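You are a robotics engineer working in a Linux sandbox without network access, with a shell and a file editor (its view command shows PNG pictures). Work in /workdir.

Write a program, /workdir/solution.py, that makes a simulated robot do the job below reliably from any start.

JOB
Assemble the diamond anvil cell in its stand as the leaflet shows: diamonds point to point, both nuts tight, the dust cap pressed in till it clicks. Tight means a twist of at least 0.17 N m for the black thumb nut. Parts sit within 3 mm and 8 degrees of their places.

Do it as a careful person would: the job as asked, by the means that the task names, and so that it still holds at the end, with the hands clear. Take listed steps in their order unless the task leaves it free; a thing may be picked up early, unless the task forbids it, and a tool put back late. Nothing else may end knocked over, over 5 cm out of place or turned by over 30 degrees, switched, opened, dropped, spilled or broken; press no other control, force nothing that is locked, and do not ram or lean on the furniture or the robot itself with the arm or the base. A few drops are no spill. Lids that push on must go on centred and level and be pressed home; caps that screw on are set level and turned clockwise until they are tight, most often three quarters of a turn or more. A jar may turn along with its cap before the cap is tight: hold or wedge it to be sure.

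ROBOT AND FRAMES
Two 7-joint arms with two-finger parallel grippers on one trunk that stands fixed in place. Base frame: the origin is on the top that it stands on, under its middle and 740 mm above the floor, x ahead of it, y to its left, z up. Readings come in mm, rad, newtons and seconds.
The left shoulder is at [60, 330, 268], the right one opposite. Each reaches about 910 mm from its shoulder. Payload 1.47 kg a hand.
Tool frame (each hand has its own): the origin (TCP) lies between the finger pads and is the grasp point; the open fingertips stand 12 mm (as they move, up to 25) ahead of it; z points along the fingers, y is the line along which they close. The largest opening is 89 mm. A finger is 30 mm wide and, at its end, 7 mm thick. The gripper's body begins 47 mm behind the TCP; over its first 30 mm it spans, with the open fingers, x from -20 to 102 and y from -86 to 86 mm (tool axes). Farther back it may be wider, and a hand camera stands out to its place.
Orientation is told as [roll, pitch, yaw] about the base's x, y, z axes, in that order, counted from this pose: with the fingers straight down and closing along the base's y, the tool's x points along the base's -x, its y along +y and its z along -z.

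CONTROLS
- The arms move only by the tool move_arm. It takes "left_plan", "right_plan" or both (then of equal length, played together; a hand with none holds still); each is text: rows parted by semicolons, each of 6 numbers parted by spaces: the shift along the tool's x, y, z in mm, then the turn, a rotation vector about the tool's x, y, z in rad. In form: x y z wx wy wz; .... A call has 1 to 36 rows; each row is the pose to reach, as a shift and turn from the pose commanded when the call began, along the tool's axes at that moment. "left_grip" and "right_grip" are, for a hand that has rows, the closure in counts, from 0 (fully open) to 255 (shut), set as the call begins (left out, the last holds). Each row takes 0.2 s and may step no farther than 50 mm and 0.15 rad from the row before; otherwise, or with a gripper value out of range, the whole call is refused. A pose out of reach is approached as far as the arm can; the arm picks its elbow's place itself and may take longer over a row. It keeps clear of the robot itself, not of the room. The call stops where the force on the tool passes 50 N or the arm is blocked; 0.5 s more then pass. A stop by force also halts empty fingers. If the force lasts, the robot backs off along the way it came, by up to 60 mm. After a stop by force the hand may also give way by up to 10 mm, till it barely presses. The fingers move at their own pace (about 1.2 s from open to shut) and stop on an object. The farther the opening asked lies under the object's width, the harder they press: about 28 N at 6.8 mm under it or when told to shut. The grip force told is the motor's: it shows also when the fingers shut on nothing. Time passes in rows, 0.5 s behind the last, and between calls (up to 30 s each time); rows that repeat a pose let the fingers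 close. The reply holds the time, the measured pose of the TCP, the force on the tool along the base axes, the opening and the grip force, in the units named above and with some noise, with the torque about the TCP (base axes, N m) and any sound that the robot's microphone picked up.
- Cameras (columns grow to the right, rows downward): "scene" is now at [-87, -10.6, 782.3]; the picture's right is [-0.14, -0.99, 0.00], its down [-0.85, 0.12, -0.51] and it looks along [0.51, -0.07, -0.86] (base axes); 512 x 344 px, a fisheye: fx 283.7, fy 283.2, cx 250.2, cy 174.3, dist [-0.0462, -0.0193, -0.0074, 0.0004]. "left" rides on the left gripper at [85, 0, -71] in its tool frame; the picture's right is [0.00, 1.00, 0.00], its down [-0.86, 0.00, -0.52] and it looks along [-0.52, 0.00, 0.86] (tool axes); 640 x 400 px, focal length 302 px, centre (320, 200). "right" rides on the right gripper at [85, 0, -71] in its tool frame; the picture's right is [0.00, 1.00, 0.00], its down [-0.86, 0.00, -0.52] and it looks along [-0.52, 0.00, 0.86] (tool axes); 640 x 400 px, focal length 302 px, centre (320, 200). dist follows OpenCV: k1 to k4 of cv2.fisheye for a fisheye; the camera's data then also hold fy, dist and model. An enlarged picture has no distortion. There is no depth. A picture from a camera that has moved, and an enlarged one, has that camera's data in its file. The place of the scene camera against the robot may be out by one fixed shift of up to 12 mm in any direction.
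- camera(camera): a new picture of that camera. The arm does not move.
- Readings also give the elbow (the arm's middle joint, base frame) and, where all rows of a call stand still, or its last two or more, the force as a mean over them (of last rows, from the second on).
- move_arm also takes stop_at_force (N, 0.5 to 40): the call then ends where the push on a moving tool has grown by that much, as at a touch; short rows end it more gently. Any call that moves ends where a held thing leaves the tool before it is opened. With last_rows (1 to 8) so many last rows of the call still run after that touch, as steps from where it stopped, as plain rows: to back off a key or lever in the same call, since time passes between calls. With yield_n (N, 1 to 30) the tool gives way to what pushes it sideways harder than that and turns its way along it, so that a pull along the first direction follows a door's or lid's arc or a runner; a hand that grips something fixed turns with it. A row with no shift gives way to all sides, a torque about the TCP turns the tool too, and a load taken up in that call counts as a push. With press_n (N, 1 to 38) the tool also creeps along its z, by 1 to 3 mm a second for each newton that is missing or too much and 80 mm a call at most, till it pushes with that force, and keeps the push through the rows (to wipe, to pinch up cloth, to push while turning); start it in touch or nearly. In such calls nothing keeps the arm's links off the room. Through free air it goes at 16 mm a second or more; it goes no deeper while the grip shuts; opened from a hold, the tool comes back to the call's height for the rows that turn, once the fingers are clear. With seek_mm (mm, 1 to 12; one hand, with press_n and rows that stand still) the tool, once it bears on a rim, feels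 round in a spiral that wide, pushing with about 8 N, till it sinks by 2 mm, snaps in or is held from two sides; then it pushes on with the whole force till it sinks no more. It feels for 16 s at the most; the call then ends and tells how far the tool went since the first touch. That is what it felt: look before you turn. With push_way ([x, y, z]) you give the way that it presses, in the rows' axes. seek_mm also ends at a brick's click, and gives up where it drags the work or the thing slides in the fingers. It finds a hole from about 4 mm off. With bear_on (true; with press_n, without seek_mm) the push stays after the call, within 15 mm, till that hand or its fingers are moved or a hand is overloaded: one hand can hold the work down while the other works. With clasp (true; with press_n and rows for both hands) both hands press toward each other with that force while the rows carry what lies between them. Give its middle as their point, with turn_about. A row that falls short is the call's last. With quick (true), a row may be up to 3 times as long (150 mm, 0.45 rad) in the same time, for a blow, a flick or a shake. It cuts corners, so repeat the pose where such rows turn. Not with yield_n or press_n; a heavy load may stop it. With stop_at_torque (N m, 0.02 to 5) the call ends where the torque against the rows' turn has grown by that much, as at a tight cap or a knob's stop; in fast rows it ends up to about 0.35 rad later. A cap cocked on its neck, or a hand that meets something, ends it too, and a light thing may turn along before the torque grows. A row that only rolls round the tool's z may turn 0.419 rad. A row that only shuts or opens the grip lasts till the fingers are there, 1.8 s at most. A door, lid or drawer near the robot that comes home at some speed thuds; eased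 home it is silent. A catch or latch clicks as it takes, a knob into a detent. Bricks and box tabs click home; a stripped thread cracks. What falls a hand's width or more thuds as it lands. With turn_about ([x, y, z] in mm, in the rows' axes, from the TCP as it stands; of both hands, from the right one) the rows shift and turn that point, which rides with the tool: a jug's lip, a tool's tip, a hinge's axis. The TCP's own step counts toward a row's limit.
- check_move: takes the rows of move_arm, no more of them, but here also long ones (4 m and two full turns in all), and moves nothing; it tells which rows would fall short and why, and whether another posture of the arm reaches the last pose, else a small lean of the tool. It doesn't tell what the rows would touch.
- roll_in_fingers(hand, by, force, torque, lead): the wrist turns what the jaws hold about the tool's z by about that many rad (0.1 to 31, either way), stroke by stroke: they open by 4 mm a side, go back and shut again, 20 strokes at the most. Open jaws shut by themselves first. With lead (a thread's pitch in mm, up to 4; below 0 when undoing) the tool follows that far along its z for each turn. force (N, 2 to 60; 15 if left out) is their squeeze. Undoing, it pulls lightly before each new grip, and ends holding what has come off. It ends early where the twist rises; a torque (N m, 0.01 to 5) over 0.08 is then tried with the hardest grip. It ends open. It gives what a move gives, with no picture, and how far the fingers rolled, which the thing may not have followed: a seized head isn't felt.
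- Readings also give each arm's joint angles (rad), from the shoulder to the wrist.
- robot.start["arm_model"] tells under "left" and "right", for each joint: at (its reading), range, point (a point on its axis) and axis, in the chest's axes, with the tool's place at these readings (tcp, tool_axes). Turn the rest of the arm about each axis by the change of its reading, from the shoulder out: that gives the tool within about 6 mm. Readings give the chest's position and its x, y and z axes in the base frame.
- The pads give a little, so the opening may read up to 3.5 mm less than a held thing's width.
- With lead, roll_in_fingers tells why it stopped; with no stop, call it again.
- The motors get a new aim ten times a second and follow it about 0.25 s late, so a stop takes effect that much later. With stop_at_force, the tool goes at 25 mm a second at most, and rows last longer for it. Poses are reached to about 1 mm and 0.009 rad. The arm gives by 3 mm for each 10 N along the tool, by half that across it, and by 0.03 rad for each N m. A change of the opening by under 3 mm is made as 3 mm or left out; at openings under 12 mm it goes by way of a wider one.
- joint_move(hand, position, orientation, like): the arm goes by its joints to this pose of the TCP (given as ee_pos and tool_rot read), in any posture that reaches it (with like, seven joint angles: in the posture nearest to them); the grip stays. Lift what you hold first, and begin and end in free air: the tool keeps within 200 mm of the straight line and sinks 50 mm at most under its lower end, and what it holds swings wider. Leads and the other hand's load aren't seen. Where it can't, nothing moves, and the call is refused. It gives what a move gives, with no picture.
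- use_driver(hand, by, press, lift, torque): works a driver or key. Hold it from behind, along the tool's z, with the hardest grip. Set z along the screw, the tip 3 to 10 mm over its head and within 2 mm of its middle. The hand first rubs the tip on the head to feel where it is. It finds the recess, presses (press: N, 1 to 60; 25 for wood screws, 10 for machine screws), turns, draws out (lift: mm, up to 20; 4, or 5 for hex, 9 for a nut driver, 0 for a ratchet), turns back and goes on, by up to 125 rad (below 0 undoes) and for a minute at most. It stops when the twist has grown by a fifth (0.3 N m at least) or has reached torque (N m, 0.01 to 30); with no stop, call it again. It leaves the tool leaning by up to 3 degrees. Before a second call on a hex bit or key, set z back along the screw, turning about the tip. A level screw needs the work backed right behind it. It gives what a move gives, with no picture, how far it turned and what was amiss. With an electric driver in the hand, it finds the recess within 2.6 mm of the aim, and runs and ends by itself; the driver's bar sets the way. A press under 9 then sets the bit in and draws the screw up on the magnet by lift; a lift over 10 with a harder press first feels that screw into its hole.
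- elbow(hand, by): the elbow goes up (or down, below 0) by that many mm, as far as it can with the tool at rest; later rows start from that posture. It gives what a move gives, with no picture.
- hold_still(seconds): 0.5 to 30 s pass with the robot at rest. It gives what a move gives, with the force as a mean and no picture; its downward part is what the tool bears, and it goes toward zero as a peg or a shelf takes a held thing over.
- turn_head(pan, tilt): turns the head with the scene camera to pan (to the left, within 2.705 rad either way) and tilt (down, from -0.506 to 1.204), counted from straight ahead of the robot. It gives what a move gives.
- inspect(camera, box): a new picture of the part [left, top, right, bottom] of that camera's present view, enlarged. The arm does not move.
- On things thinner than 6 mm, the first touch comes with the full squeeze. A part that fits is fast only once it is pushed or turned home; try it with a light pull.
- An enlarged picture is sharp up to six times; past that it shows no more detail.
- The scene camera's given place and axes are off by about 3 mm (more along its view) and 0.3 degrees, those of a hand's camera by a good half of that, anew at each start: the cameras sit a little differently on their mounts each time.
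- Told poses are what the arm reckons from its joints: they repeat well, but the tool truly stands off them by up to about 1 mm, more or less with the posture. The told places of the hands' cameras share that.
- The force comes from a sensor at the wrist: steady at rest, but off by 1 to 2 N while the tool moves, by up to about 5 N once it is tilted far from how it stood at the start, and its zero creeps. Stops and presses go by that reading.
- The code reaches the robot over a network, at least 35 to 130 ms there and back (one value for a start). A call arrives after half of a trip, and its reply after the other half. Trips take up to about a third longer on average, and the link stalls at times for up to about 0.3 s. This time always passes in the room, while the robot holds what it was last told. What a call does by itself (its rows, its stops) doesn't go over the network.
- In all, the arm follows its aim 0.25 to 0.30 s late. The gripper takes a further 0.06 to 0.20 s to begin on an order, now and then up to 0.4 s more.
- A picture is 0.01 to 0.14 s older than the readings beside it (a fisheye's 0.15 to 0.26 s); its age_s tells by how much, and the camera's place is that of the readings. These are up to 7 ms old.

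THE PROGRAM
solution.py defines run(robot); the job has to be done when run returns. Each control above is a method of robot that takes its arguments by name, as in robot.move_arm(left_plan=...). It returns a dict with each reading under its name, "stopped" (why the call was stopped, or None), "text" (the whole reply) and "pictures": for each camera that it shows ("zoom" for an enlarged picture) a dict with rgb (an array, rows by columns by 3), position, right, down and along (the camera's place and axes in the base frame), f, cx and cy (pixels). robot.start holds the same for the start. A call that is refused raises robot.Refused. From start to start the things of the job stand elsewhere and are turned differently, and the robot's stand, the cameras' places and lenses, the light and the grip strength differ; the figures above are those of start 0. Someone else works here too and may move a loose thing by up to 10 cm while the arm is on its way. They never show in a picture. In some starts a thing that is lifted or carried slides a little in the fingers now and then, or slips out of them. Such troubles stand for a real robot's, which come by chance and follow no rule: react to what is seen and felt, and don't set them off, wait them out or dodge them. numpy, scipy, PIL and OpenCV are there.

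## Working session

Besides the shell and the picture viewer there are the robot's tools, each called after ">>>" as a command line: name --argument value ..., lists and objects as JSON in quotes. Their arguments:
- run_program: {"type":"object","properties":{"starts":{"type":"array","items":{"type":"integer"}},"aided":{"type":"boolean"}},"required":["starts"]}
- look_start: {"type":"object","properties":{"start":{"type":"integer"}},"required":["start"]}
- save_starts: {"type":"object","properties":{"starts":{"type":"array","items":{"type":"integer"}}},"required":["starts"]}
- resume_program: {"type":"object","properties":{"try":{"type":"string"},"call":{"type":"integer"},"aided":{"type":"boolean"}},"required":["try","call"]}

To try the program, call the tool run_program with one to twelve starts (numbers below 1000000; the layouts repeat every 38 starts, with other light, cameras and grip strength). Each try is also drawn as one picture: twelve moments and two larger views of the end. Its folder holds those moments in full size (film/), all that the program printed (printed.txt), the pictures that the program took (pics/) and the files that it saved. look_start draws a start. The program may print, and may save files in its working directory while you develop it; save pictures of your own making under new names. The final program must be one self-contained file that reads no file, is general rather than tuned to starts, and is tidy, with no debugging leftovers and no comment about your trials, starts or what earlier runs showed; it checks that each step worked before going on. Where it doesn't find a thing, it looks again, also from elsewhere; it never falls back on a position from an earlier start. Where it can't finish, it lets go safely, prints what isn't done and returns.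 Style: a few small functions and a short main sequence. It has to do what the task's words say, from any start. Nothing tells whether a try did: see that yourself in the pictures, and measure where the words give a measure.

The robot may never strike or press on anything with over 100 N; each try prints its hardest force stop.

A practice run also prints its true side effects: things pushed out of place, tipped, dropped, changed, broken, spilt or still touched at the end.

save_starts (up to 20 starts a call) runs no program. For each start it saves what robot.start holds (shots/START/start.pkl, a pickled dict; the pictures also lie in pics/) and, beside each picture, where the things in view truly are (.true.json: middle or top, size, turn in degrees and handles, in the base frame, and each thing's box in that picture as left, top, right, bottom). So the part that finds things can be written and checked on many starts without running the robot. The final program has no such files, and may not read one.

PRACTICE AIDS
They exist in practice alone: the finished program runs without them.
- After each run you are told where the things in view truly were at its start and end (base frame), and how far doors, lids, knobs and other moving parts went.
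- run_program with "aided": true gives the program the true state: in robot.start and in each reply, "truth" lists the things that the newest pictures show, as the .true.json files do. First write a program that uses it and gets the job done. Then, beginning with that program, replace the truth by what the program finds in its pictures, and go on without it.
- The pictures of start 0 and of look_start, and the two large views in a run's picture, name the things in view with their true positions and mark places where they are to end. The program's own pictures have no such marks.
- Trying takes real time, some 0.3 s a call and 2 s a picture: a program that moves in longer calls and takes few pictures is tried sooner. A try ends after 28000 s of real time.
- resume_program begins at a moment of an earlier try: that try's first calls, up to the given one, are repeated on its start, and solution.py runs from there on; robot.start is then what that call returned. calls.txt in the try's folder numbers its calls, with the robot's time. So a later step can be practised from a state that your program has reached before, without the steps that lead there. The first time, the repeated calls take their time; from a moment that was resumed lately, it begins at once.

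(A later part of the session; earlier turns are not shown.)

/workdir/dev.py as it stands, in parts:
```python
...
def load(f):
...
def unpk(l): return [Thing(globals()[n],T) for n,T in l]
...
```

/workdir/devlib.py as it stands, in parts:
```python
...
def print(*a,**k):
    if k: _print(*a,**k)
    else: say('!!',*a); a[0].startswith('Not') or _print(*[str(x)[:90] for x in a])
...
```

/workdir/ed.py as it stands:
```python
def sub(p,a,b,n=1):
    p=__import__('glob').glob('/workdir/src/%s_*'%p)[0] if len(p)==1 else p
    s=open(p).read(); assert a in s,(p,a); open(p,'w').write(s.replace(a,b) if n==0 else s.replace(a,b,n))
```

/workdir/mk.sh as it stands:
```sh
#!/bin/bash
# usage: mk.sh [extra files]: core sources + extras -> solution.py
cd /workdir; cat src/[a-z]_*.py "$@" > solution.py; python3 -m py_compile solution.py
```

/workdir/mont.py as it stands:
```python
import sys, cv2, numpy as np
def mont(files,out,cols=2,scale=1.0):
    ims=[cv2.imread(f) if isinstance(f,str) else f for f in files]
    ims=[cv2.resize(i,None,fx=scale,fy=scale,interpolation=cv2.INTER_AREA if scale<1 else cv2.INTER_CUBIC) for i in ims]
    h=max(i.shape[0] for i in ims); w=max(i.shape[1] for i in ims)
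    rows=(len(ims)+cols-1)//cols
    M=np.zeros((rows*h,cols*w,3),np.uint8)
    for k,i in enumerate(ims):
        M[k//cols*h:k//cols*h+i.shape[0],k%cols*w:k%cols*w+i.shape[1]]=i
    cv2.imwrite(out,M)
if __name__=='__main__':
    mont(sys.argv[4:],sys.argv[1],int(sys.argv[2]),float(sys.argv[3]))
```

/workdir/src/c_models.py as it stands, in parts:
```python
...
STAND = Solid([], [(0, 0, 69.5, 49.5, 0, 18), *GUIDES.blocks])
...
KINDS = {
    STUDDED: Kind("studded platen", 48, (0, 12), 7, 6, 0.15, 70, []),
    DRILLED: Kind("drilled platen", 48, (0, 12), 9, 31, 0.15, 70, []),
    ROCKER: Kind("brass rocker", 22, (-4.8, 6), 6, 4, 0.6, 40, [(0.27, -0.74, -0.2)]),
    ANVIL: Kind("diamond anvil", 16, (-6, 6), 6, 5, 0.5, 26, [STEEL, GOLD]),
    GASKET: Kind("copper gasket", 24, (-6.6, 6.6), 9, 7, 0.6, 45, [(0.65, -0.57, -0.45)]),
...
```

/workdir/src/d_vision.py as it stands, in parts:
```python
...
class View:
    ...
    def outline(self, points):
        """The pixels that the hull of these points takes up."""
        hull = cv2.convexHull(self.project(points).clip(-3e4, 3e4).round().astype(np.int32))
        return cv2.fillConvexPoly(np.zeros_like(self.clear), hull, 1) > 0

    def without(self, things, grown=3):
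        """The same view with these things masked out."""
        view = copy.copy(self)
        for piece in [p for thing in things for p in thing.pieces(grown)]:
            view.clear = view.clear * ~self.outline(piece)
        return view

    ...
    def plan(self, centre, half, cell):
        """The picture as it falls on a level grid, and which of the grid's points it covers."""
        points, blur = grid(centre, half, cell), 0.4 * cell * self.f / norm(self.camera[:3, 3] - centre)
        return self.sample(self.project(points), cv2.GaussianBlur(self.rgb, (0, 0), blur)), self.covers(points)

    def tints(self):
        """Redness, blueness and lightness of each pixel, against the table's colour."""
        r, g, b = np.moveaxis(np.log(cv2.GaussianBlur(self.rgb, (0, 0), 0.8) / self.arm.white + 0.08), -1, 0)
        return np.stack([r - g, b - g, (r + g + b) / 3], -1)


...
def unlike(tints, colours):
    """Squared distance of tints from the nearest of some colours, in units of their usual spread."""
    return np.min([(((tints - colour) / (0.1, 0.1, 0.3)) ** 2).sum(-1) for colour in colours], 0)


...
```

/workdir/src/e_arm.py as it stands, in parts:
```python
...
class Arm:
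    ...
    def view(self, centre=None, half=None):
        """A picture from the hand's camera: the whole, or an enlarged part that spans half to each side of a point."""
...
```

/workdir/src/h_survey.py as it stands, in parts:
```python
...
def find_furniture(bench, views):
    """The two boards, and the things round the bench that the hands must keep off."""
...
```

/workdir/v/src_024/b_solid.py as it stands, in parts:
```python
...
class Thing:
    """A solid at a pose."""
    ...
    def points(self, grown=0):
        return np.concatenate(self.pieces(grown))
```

```bash
cd /workdir && cat dev.py kv.py sm lg cx && ls runs | tail -20 && grep -h "ANVIL" runs/024_start*/log.txt | grep examine | grep -v CAP: | cut -c1-200 | head -60
```

```text
import glob,pickle,time,sys
from types import SimpleNamespace as NS
for _f in sorted(glob.glob('/workdir/src/[a-z]_*.py')): exec(compile(open(_f).read(),_f,'exec'))
from mont import mont
np.set_printoptions(precision=2,suppress=True,linewidth=160)
def draw(view,items=(),col=(0,255,0),gamma=.7,scale=1):
    im=(255*(view.rgb[:,:,::-1]/255)**gamma).astype('u1').copy()
    im=cv2.resize(im,None,fx=scale,fy=scale,interpolation=cv2.INTER_CUBIC)
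    for solid,T in items:
        E=view.edges(solid,T)
        if len(E):
          for p in view.project(apply(T,E))[:,1::2].reshape(-1,2):
            cv2.circle(im,tuple(np.round(((p+.5)*scale-.5)*16).astype(int)),10,col,-1,cv2.LINE_AA,4)
    return im
def load(f):
    d=pickle.load(open(f,'rb')); vs=[]
    for w in d['views']:
        v=View.__new__(View); cam=w.pop('camera'); v.__dict__.update(w); v.arm=NS(mount=inv(v.told)@cam,white=w.get('white')); v.rgb=cv2.imdecode(w['png'],1).astype(np.float32); v.blockers=unpk(w.get('blk',[])); vs.append(v)
        if 'clear' in w: v.clear=cv2.imdecode(w['clear'],0)
        else:
            v.clear=np.pad(np.ones(np.subtract(v.rgb.shape[:2], 8), np.uint8), 4)
            if 'over' in d['tag']:
                for s in SIDES: cv2.fillConvexPoly(v.clear,np.array([(320+s*a,b) for a,b in((122,248),(155,248),(290,400),(130,400),(105,320))],'i4'),0)
    d['views']=vs; d['file']=f
    return d
def loads(pattern): return [load(f) for f in sorted(glob.glob(pattern))]
def show(T): return '%s %s'%(T[:3,3],np.degrees(rotvec(T)))
def things(pattern='runs/015*'):
    M=pickle.load(open('mounts.pkl','rb')); out=[]
    for d in loads(pattern+'/k_*thing.pkl'):
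        if len(d['views'])<2: continue
        d['run']=d['file'].split('/')[1]; n=d['thing']['name']; d['kind']=n.split()[0 if 'platen' in n else -1]
        for v in d['views']: v.arm.mount=M[d['run'],d['hand']][0]
        out.append(d)
    return out
def overs():
    D=loads('runs/015*/k_*over*'); M=pickle.load(open('mounts.pkl','rb')); out={}; W={}
    for l,r in zip(D[::2],D[1::2]):
        run=l['file'].split('/')[1]
        for d in (l,r):
            W[run,d['tag'][5:]]=w=np.median([v.plan(np.array([200,-50,0.]),100,4)[0] for v in d['views']],(0,1,2))
            for v in d['views']: v.arm.mount=M[run,d['tag'][5:]][0]; v.arm.white=w
        out[run]=(l['views']+r['views'],r['truth'])
    return out,W

def unpk(l): return [Thing(globals()[n],T) for n,T in l]
def K(run,n): return load(glob.glob('/workdir/runs/%s/k_%03d_*'%(run,n))[0])
def nm(s): return [k for k,v in globals().items() if v is s and k.isupper() and len(k)>2][0]
def fake_arm(name):
    a=Arm.__new__(Arm); a.name=name; a.side=1 if name=='left' else -1; a.shoulder=np.array([60,330*a.side,268]); a.load=None; a.pose=a.aim=PARKED[name]; a.opening=88; a.winding=0; a.raise_elbow=lambda:0; a.go=lambda *x,**k:0; a.robot=NS(check_move=lambda **k:{'text':''}); return a
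def fake_bench(run,call):
    d=pickle.load(open('/workdir/runs/%s/state_%04d.pkl'%(run,call),'rb')); b=Bench.__new__(Bench)
    b.arms=[fake_arm('left'),fake_arm('right')]; b.unparked={b.arms[1]}; b.surveys=1; b.failed_grasps=[]
    b.boards,b.scenery,b.loose,b.done,b.stand=unpk(d['boards']),unpk(d['scenery']),unpk(d['loose']),STEPS[:d['done']],d['stand']; b.step=STEPS[d['done']]; b.remap(); return b
def mk(at,lean,yaw): return pose(at,np.radians([*lean,0]))@spin(np.radians(yaw))@FLIP
def post_str(a,T):
    P=a.posture(T); return 'span %.0f bend %.2f wound %.2f strain %.1f'%(norm(P.wrist-a.shoulder),P.bend,wrap(lean_and_yaw(T)[1]-P.easy_yaw),a.strain(T))
# usage: kv.py run n1 n2 ... : draws kept views with what was found
from dev import *
ims=[]
for n in sys.argv[2:]:
    d=K(sys.argv[1],int(n)); it=[]
    if d['tag']=='ex': it=[(t.solid,t.pose) for t in unpk([d['found']] if d['found'] else d['matches'][:1] if len(d['matches'])<3 else [])]
    if d['tag']=='held': it=[(globals()[d['solid']],d['hand']@d['after'])]
    for v in d['views']:
        im=draw(v,it,gamma=.6); ims.append(im if d['tag']=='over' else im[:,110:530])
mont(ims,'v/a.png',3 if d['tag']=='over' else 4,.85)
#!/bin/bash
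# summary of a batch: steps tried, troubles
for d in /workdir/runs/$1_start*; do echo "$(basename $d): $(grep '^== step' $d/log.txt | awk '{print $3}' | uniq -c | awk '{printf "%s ", $1}') | $(grep -c 'Not done' $d/log.txt) undone | $(tail -1 $d/log.txt | cut -c1-60)"; done
#!/bin/bash
sed -n "/$2/,\$p" /workdir/runs/$1/log.txt | sed -E "s/move_arm //; s/stop_at_force/sf/; s/ +/ /g; s/; the commanded[^']*//; s/,? ?'(hardest press|stops so far)[^}]*//; s/\{\}//g; s/(right|left) hand would fall short: [^(]*//; s/'stopped': //; s/the (right|left) tool went since the first touch/went/" | awk '/^ no:/{n++; if(n>1) next} !/^ no:/{if(n>1) print " (" n " no)"; n=0} {print}' | cut -c1-${W:-170}
#!/bin/bash
# cx RUN pattern before after : context of first match
W=${W:-215} /workdir/lg $1 . | grep -m1 -B${3:-5} -A${4:-3} -E "$2" | sed -E 's/\(1 is at the shoulder\)//; s/(right|left) hand out of reach, approached as far as the arm can/OOR/'; echo ----
015_start9
016_start15
017_start1
017_start15
017_start17
017_start2
018_start17
019_start17
020_start17
021_start17
022_start17
023_start17
024_start0
024_start1
024_start11
024_start2
024_start3
024_start4
024_start5
024_start8
  examine k23 [ 283.4 -190.8   15.3] -> ANVIL [ 283.1 -190.9   14.9] t0 h0 err [ 0.1  0.1 -0.1] true t0 | ANVIL:123/0.80 ANVIL:123/0.80
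  examine k26 [306.6 -48.1  43. ] -> ANVIL [306.4 -47.9  43.3] t0 h-0 err [-0.6  0.1  0.3] true t0 | ANVIL:131/0.83 ANVIL:129/0.82
  examine k31 [ 343.9 -236.7   19.6] -> ANVIL [ 343.8 -236.5   19.3] t180 h-180 err [-0.2  0.5  0.3] true t180 | ANVIL:94/0.78 ANVIL:94/0.79
  examine k34 [307.2 -47.6  61.5] -> ANVIL [307.2 -47.1  62.1] t180 h180 err [0.2 0.9 0.1] true t180 | ANVIL:85/0.82 ANVIL:84/0.82
  examine k27 [ 326.4 -166.3   15.1] -> ANVIL [ 326.5 -166.2   15.4] t0 h-0 err [ 0.5 -0.2  0.4] true t0 | ANVIL:128/0.82 ANVIL:128/0.82
  examine k30 [342.1   2.8  42.4] -> ANVIL [342.    3.3  43.1] t0 h1 err [-0.   0.3  0.1] true t0 | ANVIL:123/0.81 ANVIL:122/0.80
  examine k35 [ 326.5 -214.2   19.3] -> ANVIL [ 326.4 -214.3   19. ] t180 h-180 err [ 0.4 -0.3  0. ] true t180 | ANVIL:82/0.73 ANVIL:82/0.73
  examine k38 [342.6   2.4  61.2] -> ANVIL [342.3   3.2  61.4] t179 h180 err [ 0.3 -0.8 -0.6] true t180 | ANVIL:88/0.79 ANVIL:85/0.78
  examine k23 [ 212.3 -154.9    7.1] -> ANVIL [ 212.2 -154.8    7.3] t0 h1 err [0.2 0.2 0.3] true t0 | ANVIL:155/0.91 ANVIL:157/0.92
  examine k26 [301.6 -52.2  43. ] -> ANVIL [302.2 -52.6  42.9] t1 h-97 err [ 0.1 -0.6 -0.1] true t0 | ANVIL:76/0.63 ANVIL:78/0.65
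  examine k31 [ 263.7 -237.5   19.2] -> ANVIL [ 263.8 -237.5   19.2] t180 h-180 err [ 0.8 -0.5  0.2] true t180 | ANVIL:88/0.76 ANVIL:88/0.76
  examine k34 [303.1 -53.3  61.3] -> ANVIL [303.2 -53.   61.6] t180 h180 err [ 0.2  0.  -0.4] true t180 | ANVIL:86/0.78 ANVIL:78/0.74
  examine k23 [ 239.9 -170.7   15.2] -> ANVIL [ 240.1 -170.6   15.6] t0 h0 err [0.1 0.4 0.6] true t0 | ANVIL:139/0.86 ANVIL:139/0.86
  examine k26 [204.  -51.6  43.3] -> ANVIL [204.  -51.3  43.2] t0 h0 err [-0.  -0.3  0.2] true t0 | ANVIL:124/0.83 ANVIL:123/0.83
  examine k31 [ 256.7 -235.7   19. ] -> ANVIL [ 256.7 -235.7   19.3] t179 h180 err [-0.3 -0.7  0.3] true t180 | ANVIL:77/0.71 ANVIL:74/0.69
  examine k34 [203.3 -51.4  61.7] -> ANVIL [203.7 -51.4  61.7] t180 h-180 err [-0.3 -0.5 -0.3] true t180 | ANVIL:114/0.92 ANVIL:111/0.91
  examine k23 [ 323.7 -119.4    7. ] -> ANVIL [ 323.7 -119.4    7. ] t0 h-0 err [-0.3 -0.4  0. ] true t0 | ANVIL:117/0.78 ANVIL:117/0.78
  examine k26 [352.7  -4.   42.6] -> ANVIL [353.2  -4.   42.9] t1 h1 err [ 0.2 -0.  -0.1] true t0 | ANVIL:95/0.72 ANVIL:90/0.69
  examine k35 [ 312.3 -206.5   19. ] -> ANVIL [ 312.4 -206.6   19.2] t180 h180 err [0.4 0.4 0.2] true t180 | ANVIL:88/0.76 ANVIL:88/0.76
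  examine k38 [352.5  -3.8  61.6] -> ANVIL [352.4  -4.2  61.3] t179 h77 err [ 0.4 -0.2 -0.7] true t180 | ANVIL:83/0.77 ANVIL:83/0.78
  examine k25 [ 286.1 -231.4   15.4] -> ANVIL [ 286.1 -231.6   15.2] t0 h-0 err [ 0.1 -0.6  0.2] true t0 | ANVIL:124/0.80 ANVIL:124/0.80
  examine k28 [262.3 -98.3  42.9] -> ANVIL [262.8 -98.4  43.2] t0 h-0 err [-0.2 -0.4  0.2] true t0 | ANVIL:128/0.86 ANVIL:101/0.74
  examine k55 [ 273.3 -264.2   19.6] -> ANVIL [ 272.8 -264.2   18.7] t180 h180 err [-0.2 -1.2 -0.3] true t180 | ANVIL:88/0.76 ANVIL:88/0.76
  examine k58 [261.4 -97.9  61.1] -> None | ANVIL:66/0.66x ANVIL:65/0.66x
  examine k60 [261.3 -98.9  65. ] -> None | ANVIL:52/0.64x ANVIL:51/0.63x
  examine k68 [261.3 -98.7  65. ] -> ANVIL [262.4 -97.8  62.3] t180 h-180 err [ 0.4 -0.8  0.3] true t180 | ANVIL:90/0.85 ANVIL:71/0.74
  examine k69 [262.4 -97.8  62.3] -> ANVIL [262.3 -97.9  62.1] t179 h-180 err [ 0.3 -0.9  0.1] true t180 | ANVIL:69/0.74 ANVIL:69/0.73
  examine k23 [ 293.3 -256.3   15.2] -> ANVIL [ 293.3 -256.3   15.4] t0 h-0 err [-0.7  0.7  0.4] true t0 | ANVIL:130/0.82 ANVIL:129/0.82
  examine k25 [ 325.6 -125.7   47. ] -> None | ANVIL:8/0.39x ANVIL:-38/0.19x
  examine k27 [ 220.6 -289.8   15.2] -> ANVIL [ 220.6 -289.9   15.4] t0 h-0 err [-0.4  1.1  0.4] true t0 | ANVIL:64/0.58 ANVIL:63/0.57
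  examine k30 [ 325.4 -126.2   43. ] -> ANVIL [ 325.9 -126.6   42.9] t0 h-130 err [-1.1  0.4 -0.1] true t0 | ANVIL:136/0.87 ANVIL:138/0.89
  examine k35 [ 290.8 -304.3   19.4] -> ANVIL [ 290.6 -304.2   19. ] t180 h-180 err [-0.4  0.8 -0. ] true t180 | ANVIL:100/0.82 ANVIL:100/0.82
  examine k38 [ 325.9 -126.1   61.5] -> ANVIL [ 326.1 -126.    61.8] t180 h51 err [-0.9  1.  -0.2] true t180 | ANVIL:84/0.81 ANVIL:88/0.84
```

```bash
cd /workdir && python3 - <<'E'
import re,glob
for f in sorted(glob.glob('runs/024*/log.txt')):
    for l in open(f):
        if 'examine' not in l: continue
        found=l.split('->')[1].split()[0]
        ms=re.findall(r'([A-Z]+):(-?\d+)/([\d.]+)(x?)',l)
        bad=[m for m in ms if float(m[2])>=0.54 and (m[0]!=found)]
        if bad: print(f[9:17],l.split()[1],found,[m for m in ms if m[0]==found][:1],bad)
E
```

```text
start0/l k3 STUDDED [('STUDDED', '428', '0.82', '')] [('DRILLED', '257', '0.74', '')]
start0/l k12 ANVIL [('ANVIL', '67', '0.66', '')] [('SPRING', '7', '0.56', 'x')]
start1/l k3 STUDDED [('STUDDED', '486', '0.89', '')] [('DRILLED', '304', '0.81', '')]
start11/ k3 STUDDED [('STUDDED', '459', '0.84', '')] [('DRILLED', '279', '0.77', '')]
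start11/ k13 ANVIL [('ANVIL', '98', '0.81', '')] [('SPRING', '11', '0.59', 'x')]
start2/l k2 STUDDED [('STUDDED', '451', '0.84', '')] [('DRILLED', '282', '0.77', '')]
start3/l k2 STUDDED [('STUDDED', '467', '0.87', '')] [('DRILLED', '301', '0.80', '')]
start3/l k13 ANVIL [('ANVIL', '92', '0.78', '')] [('SPRING', '5', '0.58', 'x')]
start4/l k2 STUDDED [('STUDDED', '425', '0.82', '')] [('DRILLED', '275', '0.76', '')]
start4/l k8 None [] [('GASKET', '180', '0.62', 'x')]
start4/l k9 None [] [('ROCKER', '71', '0.57', 'x')]
start4/l k33 None [] [('GASKET', '179', '0.62', 'x'), ('GASKET', '179', '0.62', 'x')]
start4/l k36 None [] [('GASKET', '129', '0.54', 'x')]
start4/l k40 None [] [('GASKET', '174', '0.61', 'x')]
start4/l k43 None [] [('GASKET', '176', '0.61', 'x')]
start4/l k47 None [] [('GASKET', '194', '0.64', 'x'), ('GASKET', '193', '0.64', 'x')]
start4/l k58 None [] [('ANVIL', '66', '0.66', 'x'), ('ANVIL', '65', '0.66', 'x')]
start4/l k60 None [] [('ANVIL', '52', '0.64', 'x'), ('ANVIL', '51', '0.63', 'x')]
start4/l k66 None [] [('ANVIL', '11', '0.64', 'x')]
start4/l k100 None [] [('CAP', '47', '0.55', 'x'), ('CAP', '44', '0.54', 'x')]
start4/l k114 None [] [('CAP', '62', '0.62', 'x')]
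start4/l k116 None [] [('CAP', '51', '0.57', 'x'), ('CAP', '50', '0.56', 'x')]
start4/l k123 None [] [('CAP', '52', '0.57', 'x')]
start5/l k2 DRILLED [('DRILLED', '379', '0.92', '')] [('STUDDED', '173', '0.54', '')]
start5/l k3 STUDDED [('STUDDED', '479', '0.87', '')] [('DRILLED', '313', '0.82', '')]
start8/l k3 STUDDED [('STUDDED', '439', '0.84', '')] [('DRILLED', '270', '0.76', '')]
start8/l k13 ANVIL [('ANVIL', '124', '0.92', '')] [('SPRING', '3', '0.54', 'x')]
start8/l k18 STUDDED [('STUDDED', '374', '0.77', '')] [('DRILLED', '243', '0.72', '')]
start8/l k22 STUDDED [('STUDDED', '440', '0.84', '')] [('DRILLED', '277', '0.77', '')]
start8/l k26 STUDDED [('STUDDED', '352', '0.74', '')] [('DRILLED', '220', '0.68', '')]
start8/l k30 STUDDED [('STUDDED', '412', '0.80', '')] [('DRILLED', '257', '0.74', '')]
start8/l k34 STUDDED [('STUDDED', '437', '0.83', '')] [('DRILLED', '278', '0.77', '')]
start8/l k38 STUDDED [('STUDDED', '421', '0.82', '')] [('DRILLED', '269', '0.75', '')]
start8/l k42 STUDDED [('STUDDED', '366', '0.76', '')] [('DRILLED', '245', '0.72', '')]
```

```bash
cd /workdir && export OMP_NUM_THREADS=1 OPENBLAS_NUM_THREADS=1 && cat > t22.py <<'E'
from dev import *
import collections
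R=collections.defaultdict(list)
for f in sorted(glob.glob('runs/%s/k_*_ex.pkl'%sys.argv[1])):
    d=pickle.load(open(f,'rb'))
    n,T=d['found'] or (None,None)
    if not n or not KINDS[globals()[n]].colours: continue
    d=load(f); s=globals()[n]; core=Thing(s,T).points(-1.5)
    t=np.concatenate([v.tints()[v.outline(core)] for v in d['views']])
    R[n,f.split('/')[1]].append((*np.median(t,0),np.mean(unlike(t,KINDS[s].colours)<8)))
for k in sorted(R): a=np.array(R[k]); print(k,len(a),np.median(a,0),'min share',a[:,3].min().round(2))
E
python3 t22.py '024*'; python3 kv.py 024_start4 100 58 8 114
```

```text
('ANVIL', '024_start0') 6 [ 0.07 -0.11 -0.36  0.99] min share 0.76
('ANVIL', '024_start1') 6 [ 0.07 -0.12 -0.32  0.98] min share 0.76
('ANVIL', '024_start11') 6 [ 0.07 -0.08 -0.44  0.98] min share 0.76
('ANVIL', '024_start2') 6 [ 0.07 -0.14  0.07  0.95] min share 0.44
('ANVIL', '024_start3') 6 [ 0.07 -0.11 -0.35  0.99] min share 0.76
('ANVIL', '024_start4') 7 [ 0.1  -0.17 -0.33  0.47] min share 0.42
('ANVIL', '024_start5') 8 [ 0.07 -0.09 -0.29  0.99] min share 0.76
('ANVIL', '024_start8') 2 [ 0.02  0.05 -0.86  1.  ] min share 0.99
('CAP', '024_start0') 1 [ 0.97 -0.06 -0.32  0.99] min share 0.99
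('CAP', '024_start1') 15 [ 1.11 -0.08 -0.37  0.88] min share 0.8
('CAP', '024_start11') 1 [ 1.   -0.06 -0.36  0.86] min share 0.86
('CAP', '024_start2') 2 [ 1.04 -0.12 -0.27  0.98] min share 0.98
('CAP', '024_start3') 15 [ 1.03 -0.07 -0.46  0.9 ] min share 0.89
('CAP', '024_start4') 12 [ 1.27 -0.3   0.01  0.35] min share 0.34
('CAP', '024_start5') 2 [ 0.98 -0.05 -0.36  0.97] min share 0.97
('CAP', '024_start8') 1 [ 1.03 -0.07 -0.56  0.79] min share 0.79
('GASKET', '024_start0') 3 [ 0.63 -0.59 -0.46  0.75] min share 0.68
('GASKET', '024_start1') 3 [ 0.61 -0.58 -0.52  0.64] min share 0.63
('GASKET', '024_start11') 3 [ 0.62 -0.57 -0.52  0.8 ] min share 0.67
('GASKET', '024_start2') 3 [ 0.65 -0.66 -0.18  0.75] min share 0.54
('GASKET', '024_start3') 5 [ 0.63 -0.57 -0.55  0.74] min share 0.65
('GASKET', '024_start4') 7 [ 0.74 -0.85 -0.14  0.22] min share 0.2
('GASKET', '024_start5') 3 [ 0.61 -0.55 -0.47  0.8 ] min share 0.67
('GASKET', '024_start8') 1 [ 0.62 -0.57 -0.53  0.78] min share 0.78
('NUT', '024_start0') 12 [ 0.04  0.07 -1.19  0.93] min share 0.92
('NUT', '024_start1') 8 [ 0.05  0.07 -1.14  0.91] min share 0.89
('NUT', '024_start11') 9 [ 0.03  0.07 -1.27  0.94] min share 0.9
('NUT', '024_start2') 6 [ 0.03  0.02 -0.87  0.93] min share 0.9
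('NUT', '024_start3') 7 [ 0.04  0.07 -1.22  0.93] min share 0.93
('NUT', '024_start4') 6 [ 0.11 -0.13 -0.88  0.72] min share 0.47
('NUT', '024_start5') 7 [ 0.04  0.07 -1.01  0.95] min share 0.93
('NUT', '024_start8') 2 [ 0.04  0.07 -1.15  0.93] min share 0.93
('ROCKER', '024_start0') 3 [ 0.26 -0.68 -0.26  0.91] min share 0.86
('ROCKER', '024_start1') 5 [ 0.27 -0.72 -0.28  0.9 ] min share 0.71
('ROCKER', '024_start11') 3 [ 0.24 -0.66 -0.04  0.88] min share 0.85
('ROCKER', '024_start2') 3 [ 0.28 -0.81 -0.29  0.83] min share 0.7
('ROCKER', '024_start3') 3 [ 0.26 -0.66 -0.11  0.89] min share 0.69
('ROCKER', '024_start4') 3 [ 0.35 -0.98  0.15  0.39] min share 0.32
('ROCKER', '024_start5') 3 [ 0.27 -0.68 -0.33  0.92] min share 0.86
('ROCKER', '024_start8') 1 [ 0.28 -0.74 -0.43  0.89] min share 0.89
('SPRING', '024_start0') 6 [-0.19  0.42 -1.01  0.81] min share 0.63
('SPRING', '024_start1') 7 [-0.18  0.43 -1.08  0.78] min share 0.64
('SPRING', '024_start11') 6 [-0.2   0.41 -0.97  0.8 ] min share 0.62
('SPRING', '024_start2') 6 [-0.21  0.37 -0.79  0.75] min share 0.53
('SPRING', '024_start3') 6 [-0.19  0.41 -0.93  0.82] min share 0.63
('SPRING', '024_start4') 6 [-0.15  0.22 -0.64  0.56] min share 0.5
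('SPRING', '024_start5') 8 [-0.18  0.41 -0.89  0.79] min share 0.65
('SPRING', '024_start8') 2 [-0.19  0.4  -1.23  0.84] min share 0.79
```

View /workdir/v/a.png

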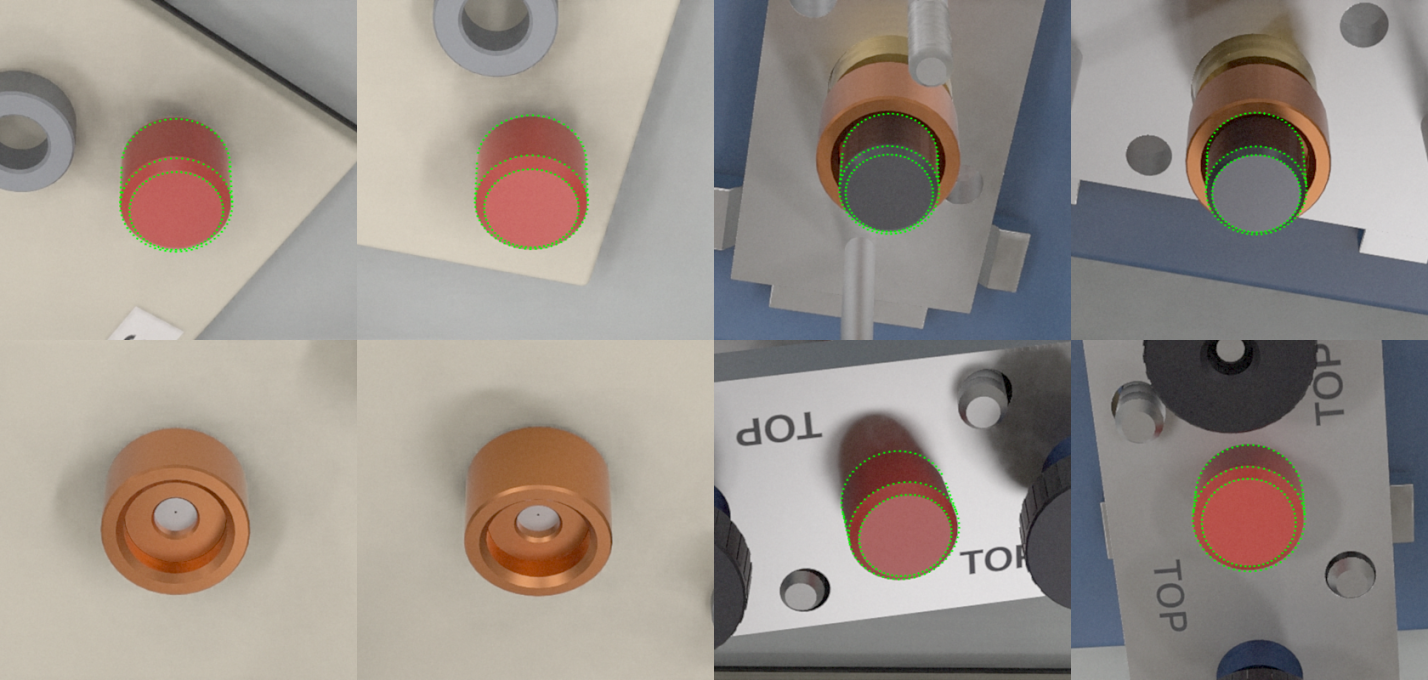

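```bash
cd /workdir && export OMP_NUM_THREADS=1 OPENBLAS_NUM_THREADS=1 && cat > t22.py <<'E'
from dev import *
import collections
R=collections.defaultdict(list)
for run in sorted(glob.glob('runs/'+sys.argv[1])):
    o=load(glob.glob(run+'/k_001*')[0]); st=pickle.load(open(sorted(glob.glob(run+'/state*'))[0],'rb'))
    known=unpk(st['boards'])+unpk(st['scenery'])+[Thing(STAND,st['stand'])]
    W={}
    for vs in (o['views'][:3],o['views'][3:]):
        new=np.median(np.concatenate([c[s] for c,s in (v.without(known).plan(np.array([250,-50,0.]),160,4) for v in vs)]),0)
        W[tuple(vs[0].arm.white)]=new; print(run,vs[0].arm.white,new)
    for f in sorted(glob.glob(run+'/k_*_ex.pkl')):
        d=pickle.load(open(f,'rb'))
        n,T=d['found'] or (None,None)
        if not n or not KINDS[globals()[n]].colours: continue
        d=load(f); s=globals()[n]; core=Thing(s,T).points(-1.5)
        for v in d['views']: v.arm.white=W[tuple(v.arm.white)]
        t=np.concatenate([v.tints()[v.outline(core)] for v in d['views']])
        R[n,run].append((*np.median(t,0),np.mean(unlike(t,KINDS[s].colours)<8)))
for n in sorted({k[0] for k in R}):
    a=np.array([np.median(R[k],0) for k in R if k[0]==n]); print(n,a.mean(0),a.std(0),'min',np.array([np.array(R[k])[:,3].min() for k in R if k[0]==n]))
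E
python3 t22.py '024*'
```

```text
runs/024_start0 [137.87 136.25 125.43] [142.97 141.56 130.54]
runs/024_start0 [117.99 117.36 106.38] [125.62 124.64 113.01]
runs/024_start1 [136.36 136.73 127.8 ] [135.79 135.94 127.22]
runs/024_start1 [117.42 110.53  99.99] [117.52 110.72 100.21]
runs/024_start11 [134.77 137.02 132.47] [139.96 142.33 137.59]
runs/024_start11 [123.84 129.84 127.71] [133.53 140.01 137.51]
runs/024_start2 [79.85 85.62 92.82] [113.82 121.19 122.93]
runs/024_start2 [77.03 81.59 91.23] [112.2  118.81 120.97]
runs/024_start3 [142.3  139.16 132.69] [142.4  139.47 132.99]
runs/024_start3 [128.22 131.14 124.67] [126.98 130.02 123.85]
runs/024_start4 [118.21 122.87 124.83] [136.59 141.79 143.7 ]
runs/024_start4 [59.19 64.38 82.34] [104.19 105.7  103.51]
runs/024_start5 [143.64 141.91 142.14] [148.75 146.99 147.49]
runs/024_start5 [135.83 136.08 133.15] [139.28 139.45 136.58]
runs/024_start8 [134.02 130.25 120.  ] [141.31 137.44 126.76]
runs/024_start8 [143.35 142.52 132.69] [146.9  146.08 135.95]
ANVIL [ 0.06 -0.06 -0.47  0.99] [0.02 0.07 0.21 0.  ] min [0.76 0.76 0.75 0.76 0.76 0.75 0.76 0.99]
CAP [ 1.03 -0.06 -0.44  0.89] [0.06 0.01 0.08 0.07] min [0.99 0.8  0.85 0.88 0.89 0.74 0.97 0.79]
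GASKET [ 0.62 -0.57 -0.53  0.75] [0.01 0.01 0.03 0.05] min [0.67 0.63 0.66 0.64 0.65 0.62 0.67 0.78]
NUT [ 0.04  0.07 -1.18  0.93] [0.01 0.01 0.08 0.01] min [0.92 0.89 0.9  0.92 0.93 0.91 0.93 0.93]
ROCKER [ 0.26 -0.69 -0.31  0.89] [0.01 0.03 0.15 0.02] min [0.85 0.71 0.84 0.83 0.69 0.76 0.86 0.89]
SPRING [-0.19  0.42 -1.04  0.8 ] [0.01 0.01 0.1  0.02] min [0.63 0.64 0.61 0.61 0.63 0.6  0.65 0.78]
```

```bash
cd /workdir && cat ed.py && python3 - <<'E'
from ed import sub
sub('g','''            if arm.white is None:
                arm.white = np.median([view.plan(np.array([200, -50, 0.0]), 100, 4)[0] for view in views[-3:]], (0, 1, 2))
''','')
sub('h','''def follow_stand(''','''def table_colour(bench, views):
    plans = [view.without(bench.boards + bench.scenery + bench.cell).plan(np.array([250, -50, 0.0]), 160, 4) for view in views]
    return np.median(np.concatenate([colours[seen] for colours, seen in plans]), 0)


def follow_stand(''')
sub('h','''        find_furniture(bench, views)
''','''        find_furniture(bench, views)
        for arm in bench.arms:
            arm.white = table_colour(bench, [view for view in views if view.arm is arm])
''')
sub('c','(0.27, -0.74, -0.2)','(0.26, -0.69, -0.28)')
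sub('c','(0.65, -0.57, -0.45)','(0.62, -0.57, -0.52)')
sub('c','(-0.17, 0.36, -0.9)','(-0.19, 0.41, -1.0)')
sub('c','(1.0, -0.08, -0.2)','(1.03, -0.06, -0.36)')
E
./mk.sh devlib.py && python3 -c "import solution" ; rm -f log.txt
```

```text
def sub(p,a,b,n=1):
    p=__import__('glob').glob('/workdir/src/%s_*'%p)[0] if len(p)==1 else p
    s=open(p).read(); assert a in s,(p,a); open(p,'w').write(s.replace(a,b) if n==0 else s.replace(a,b,n))
```

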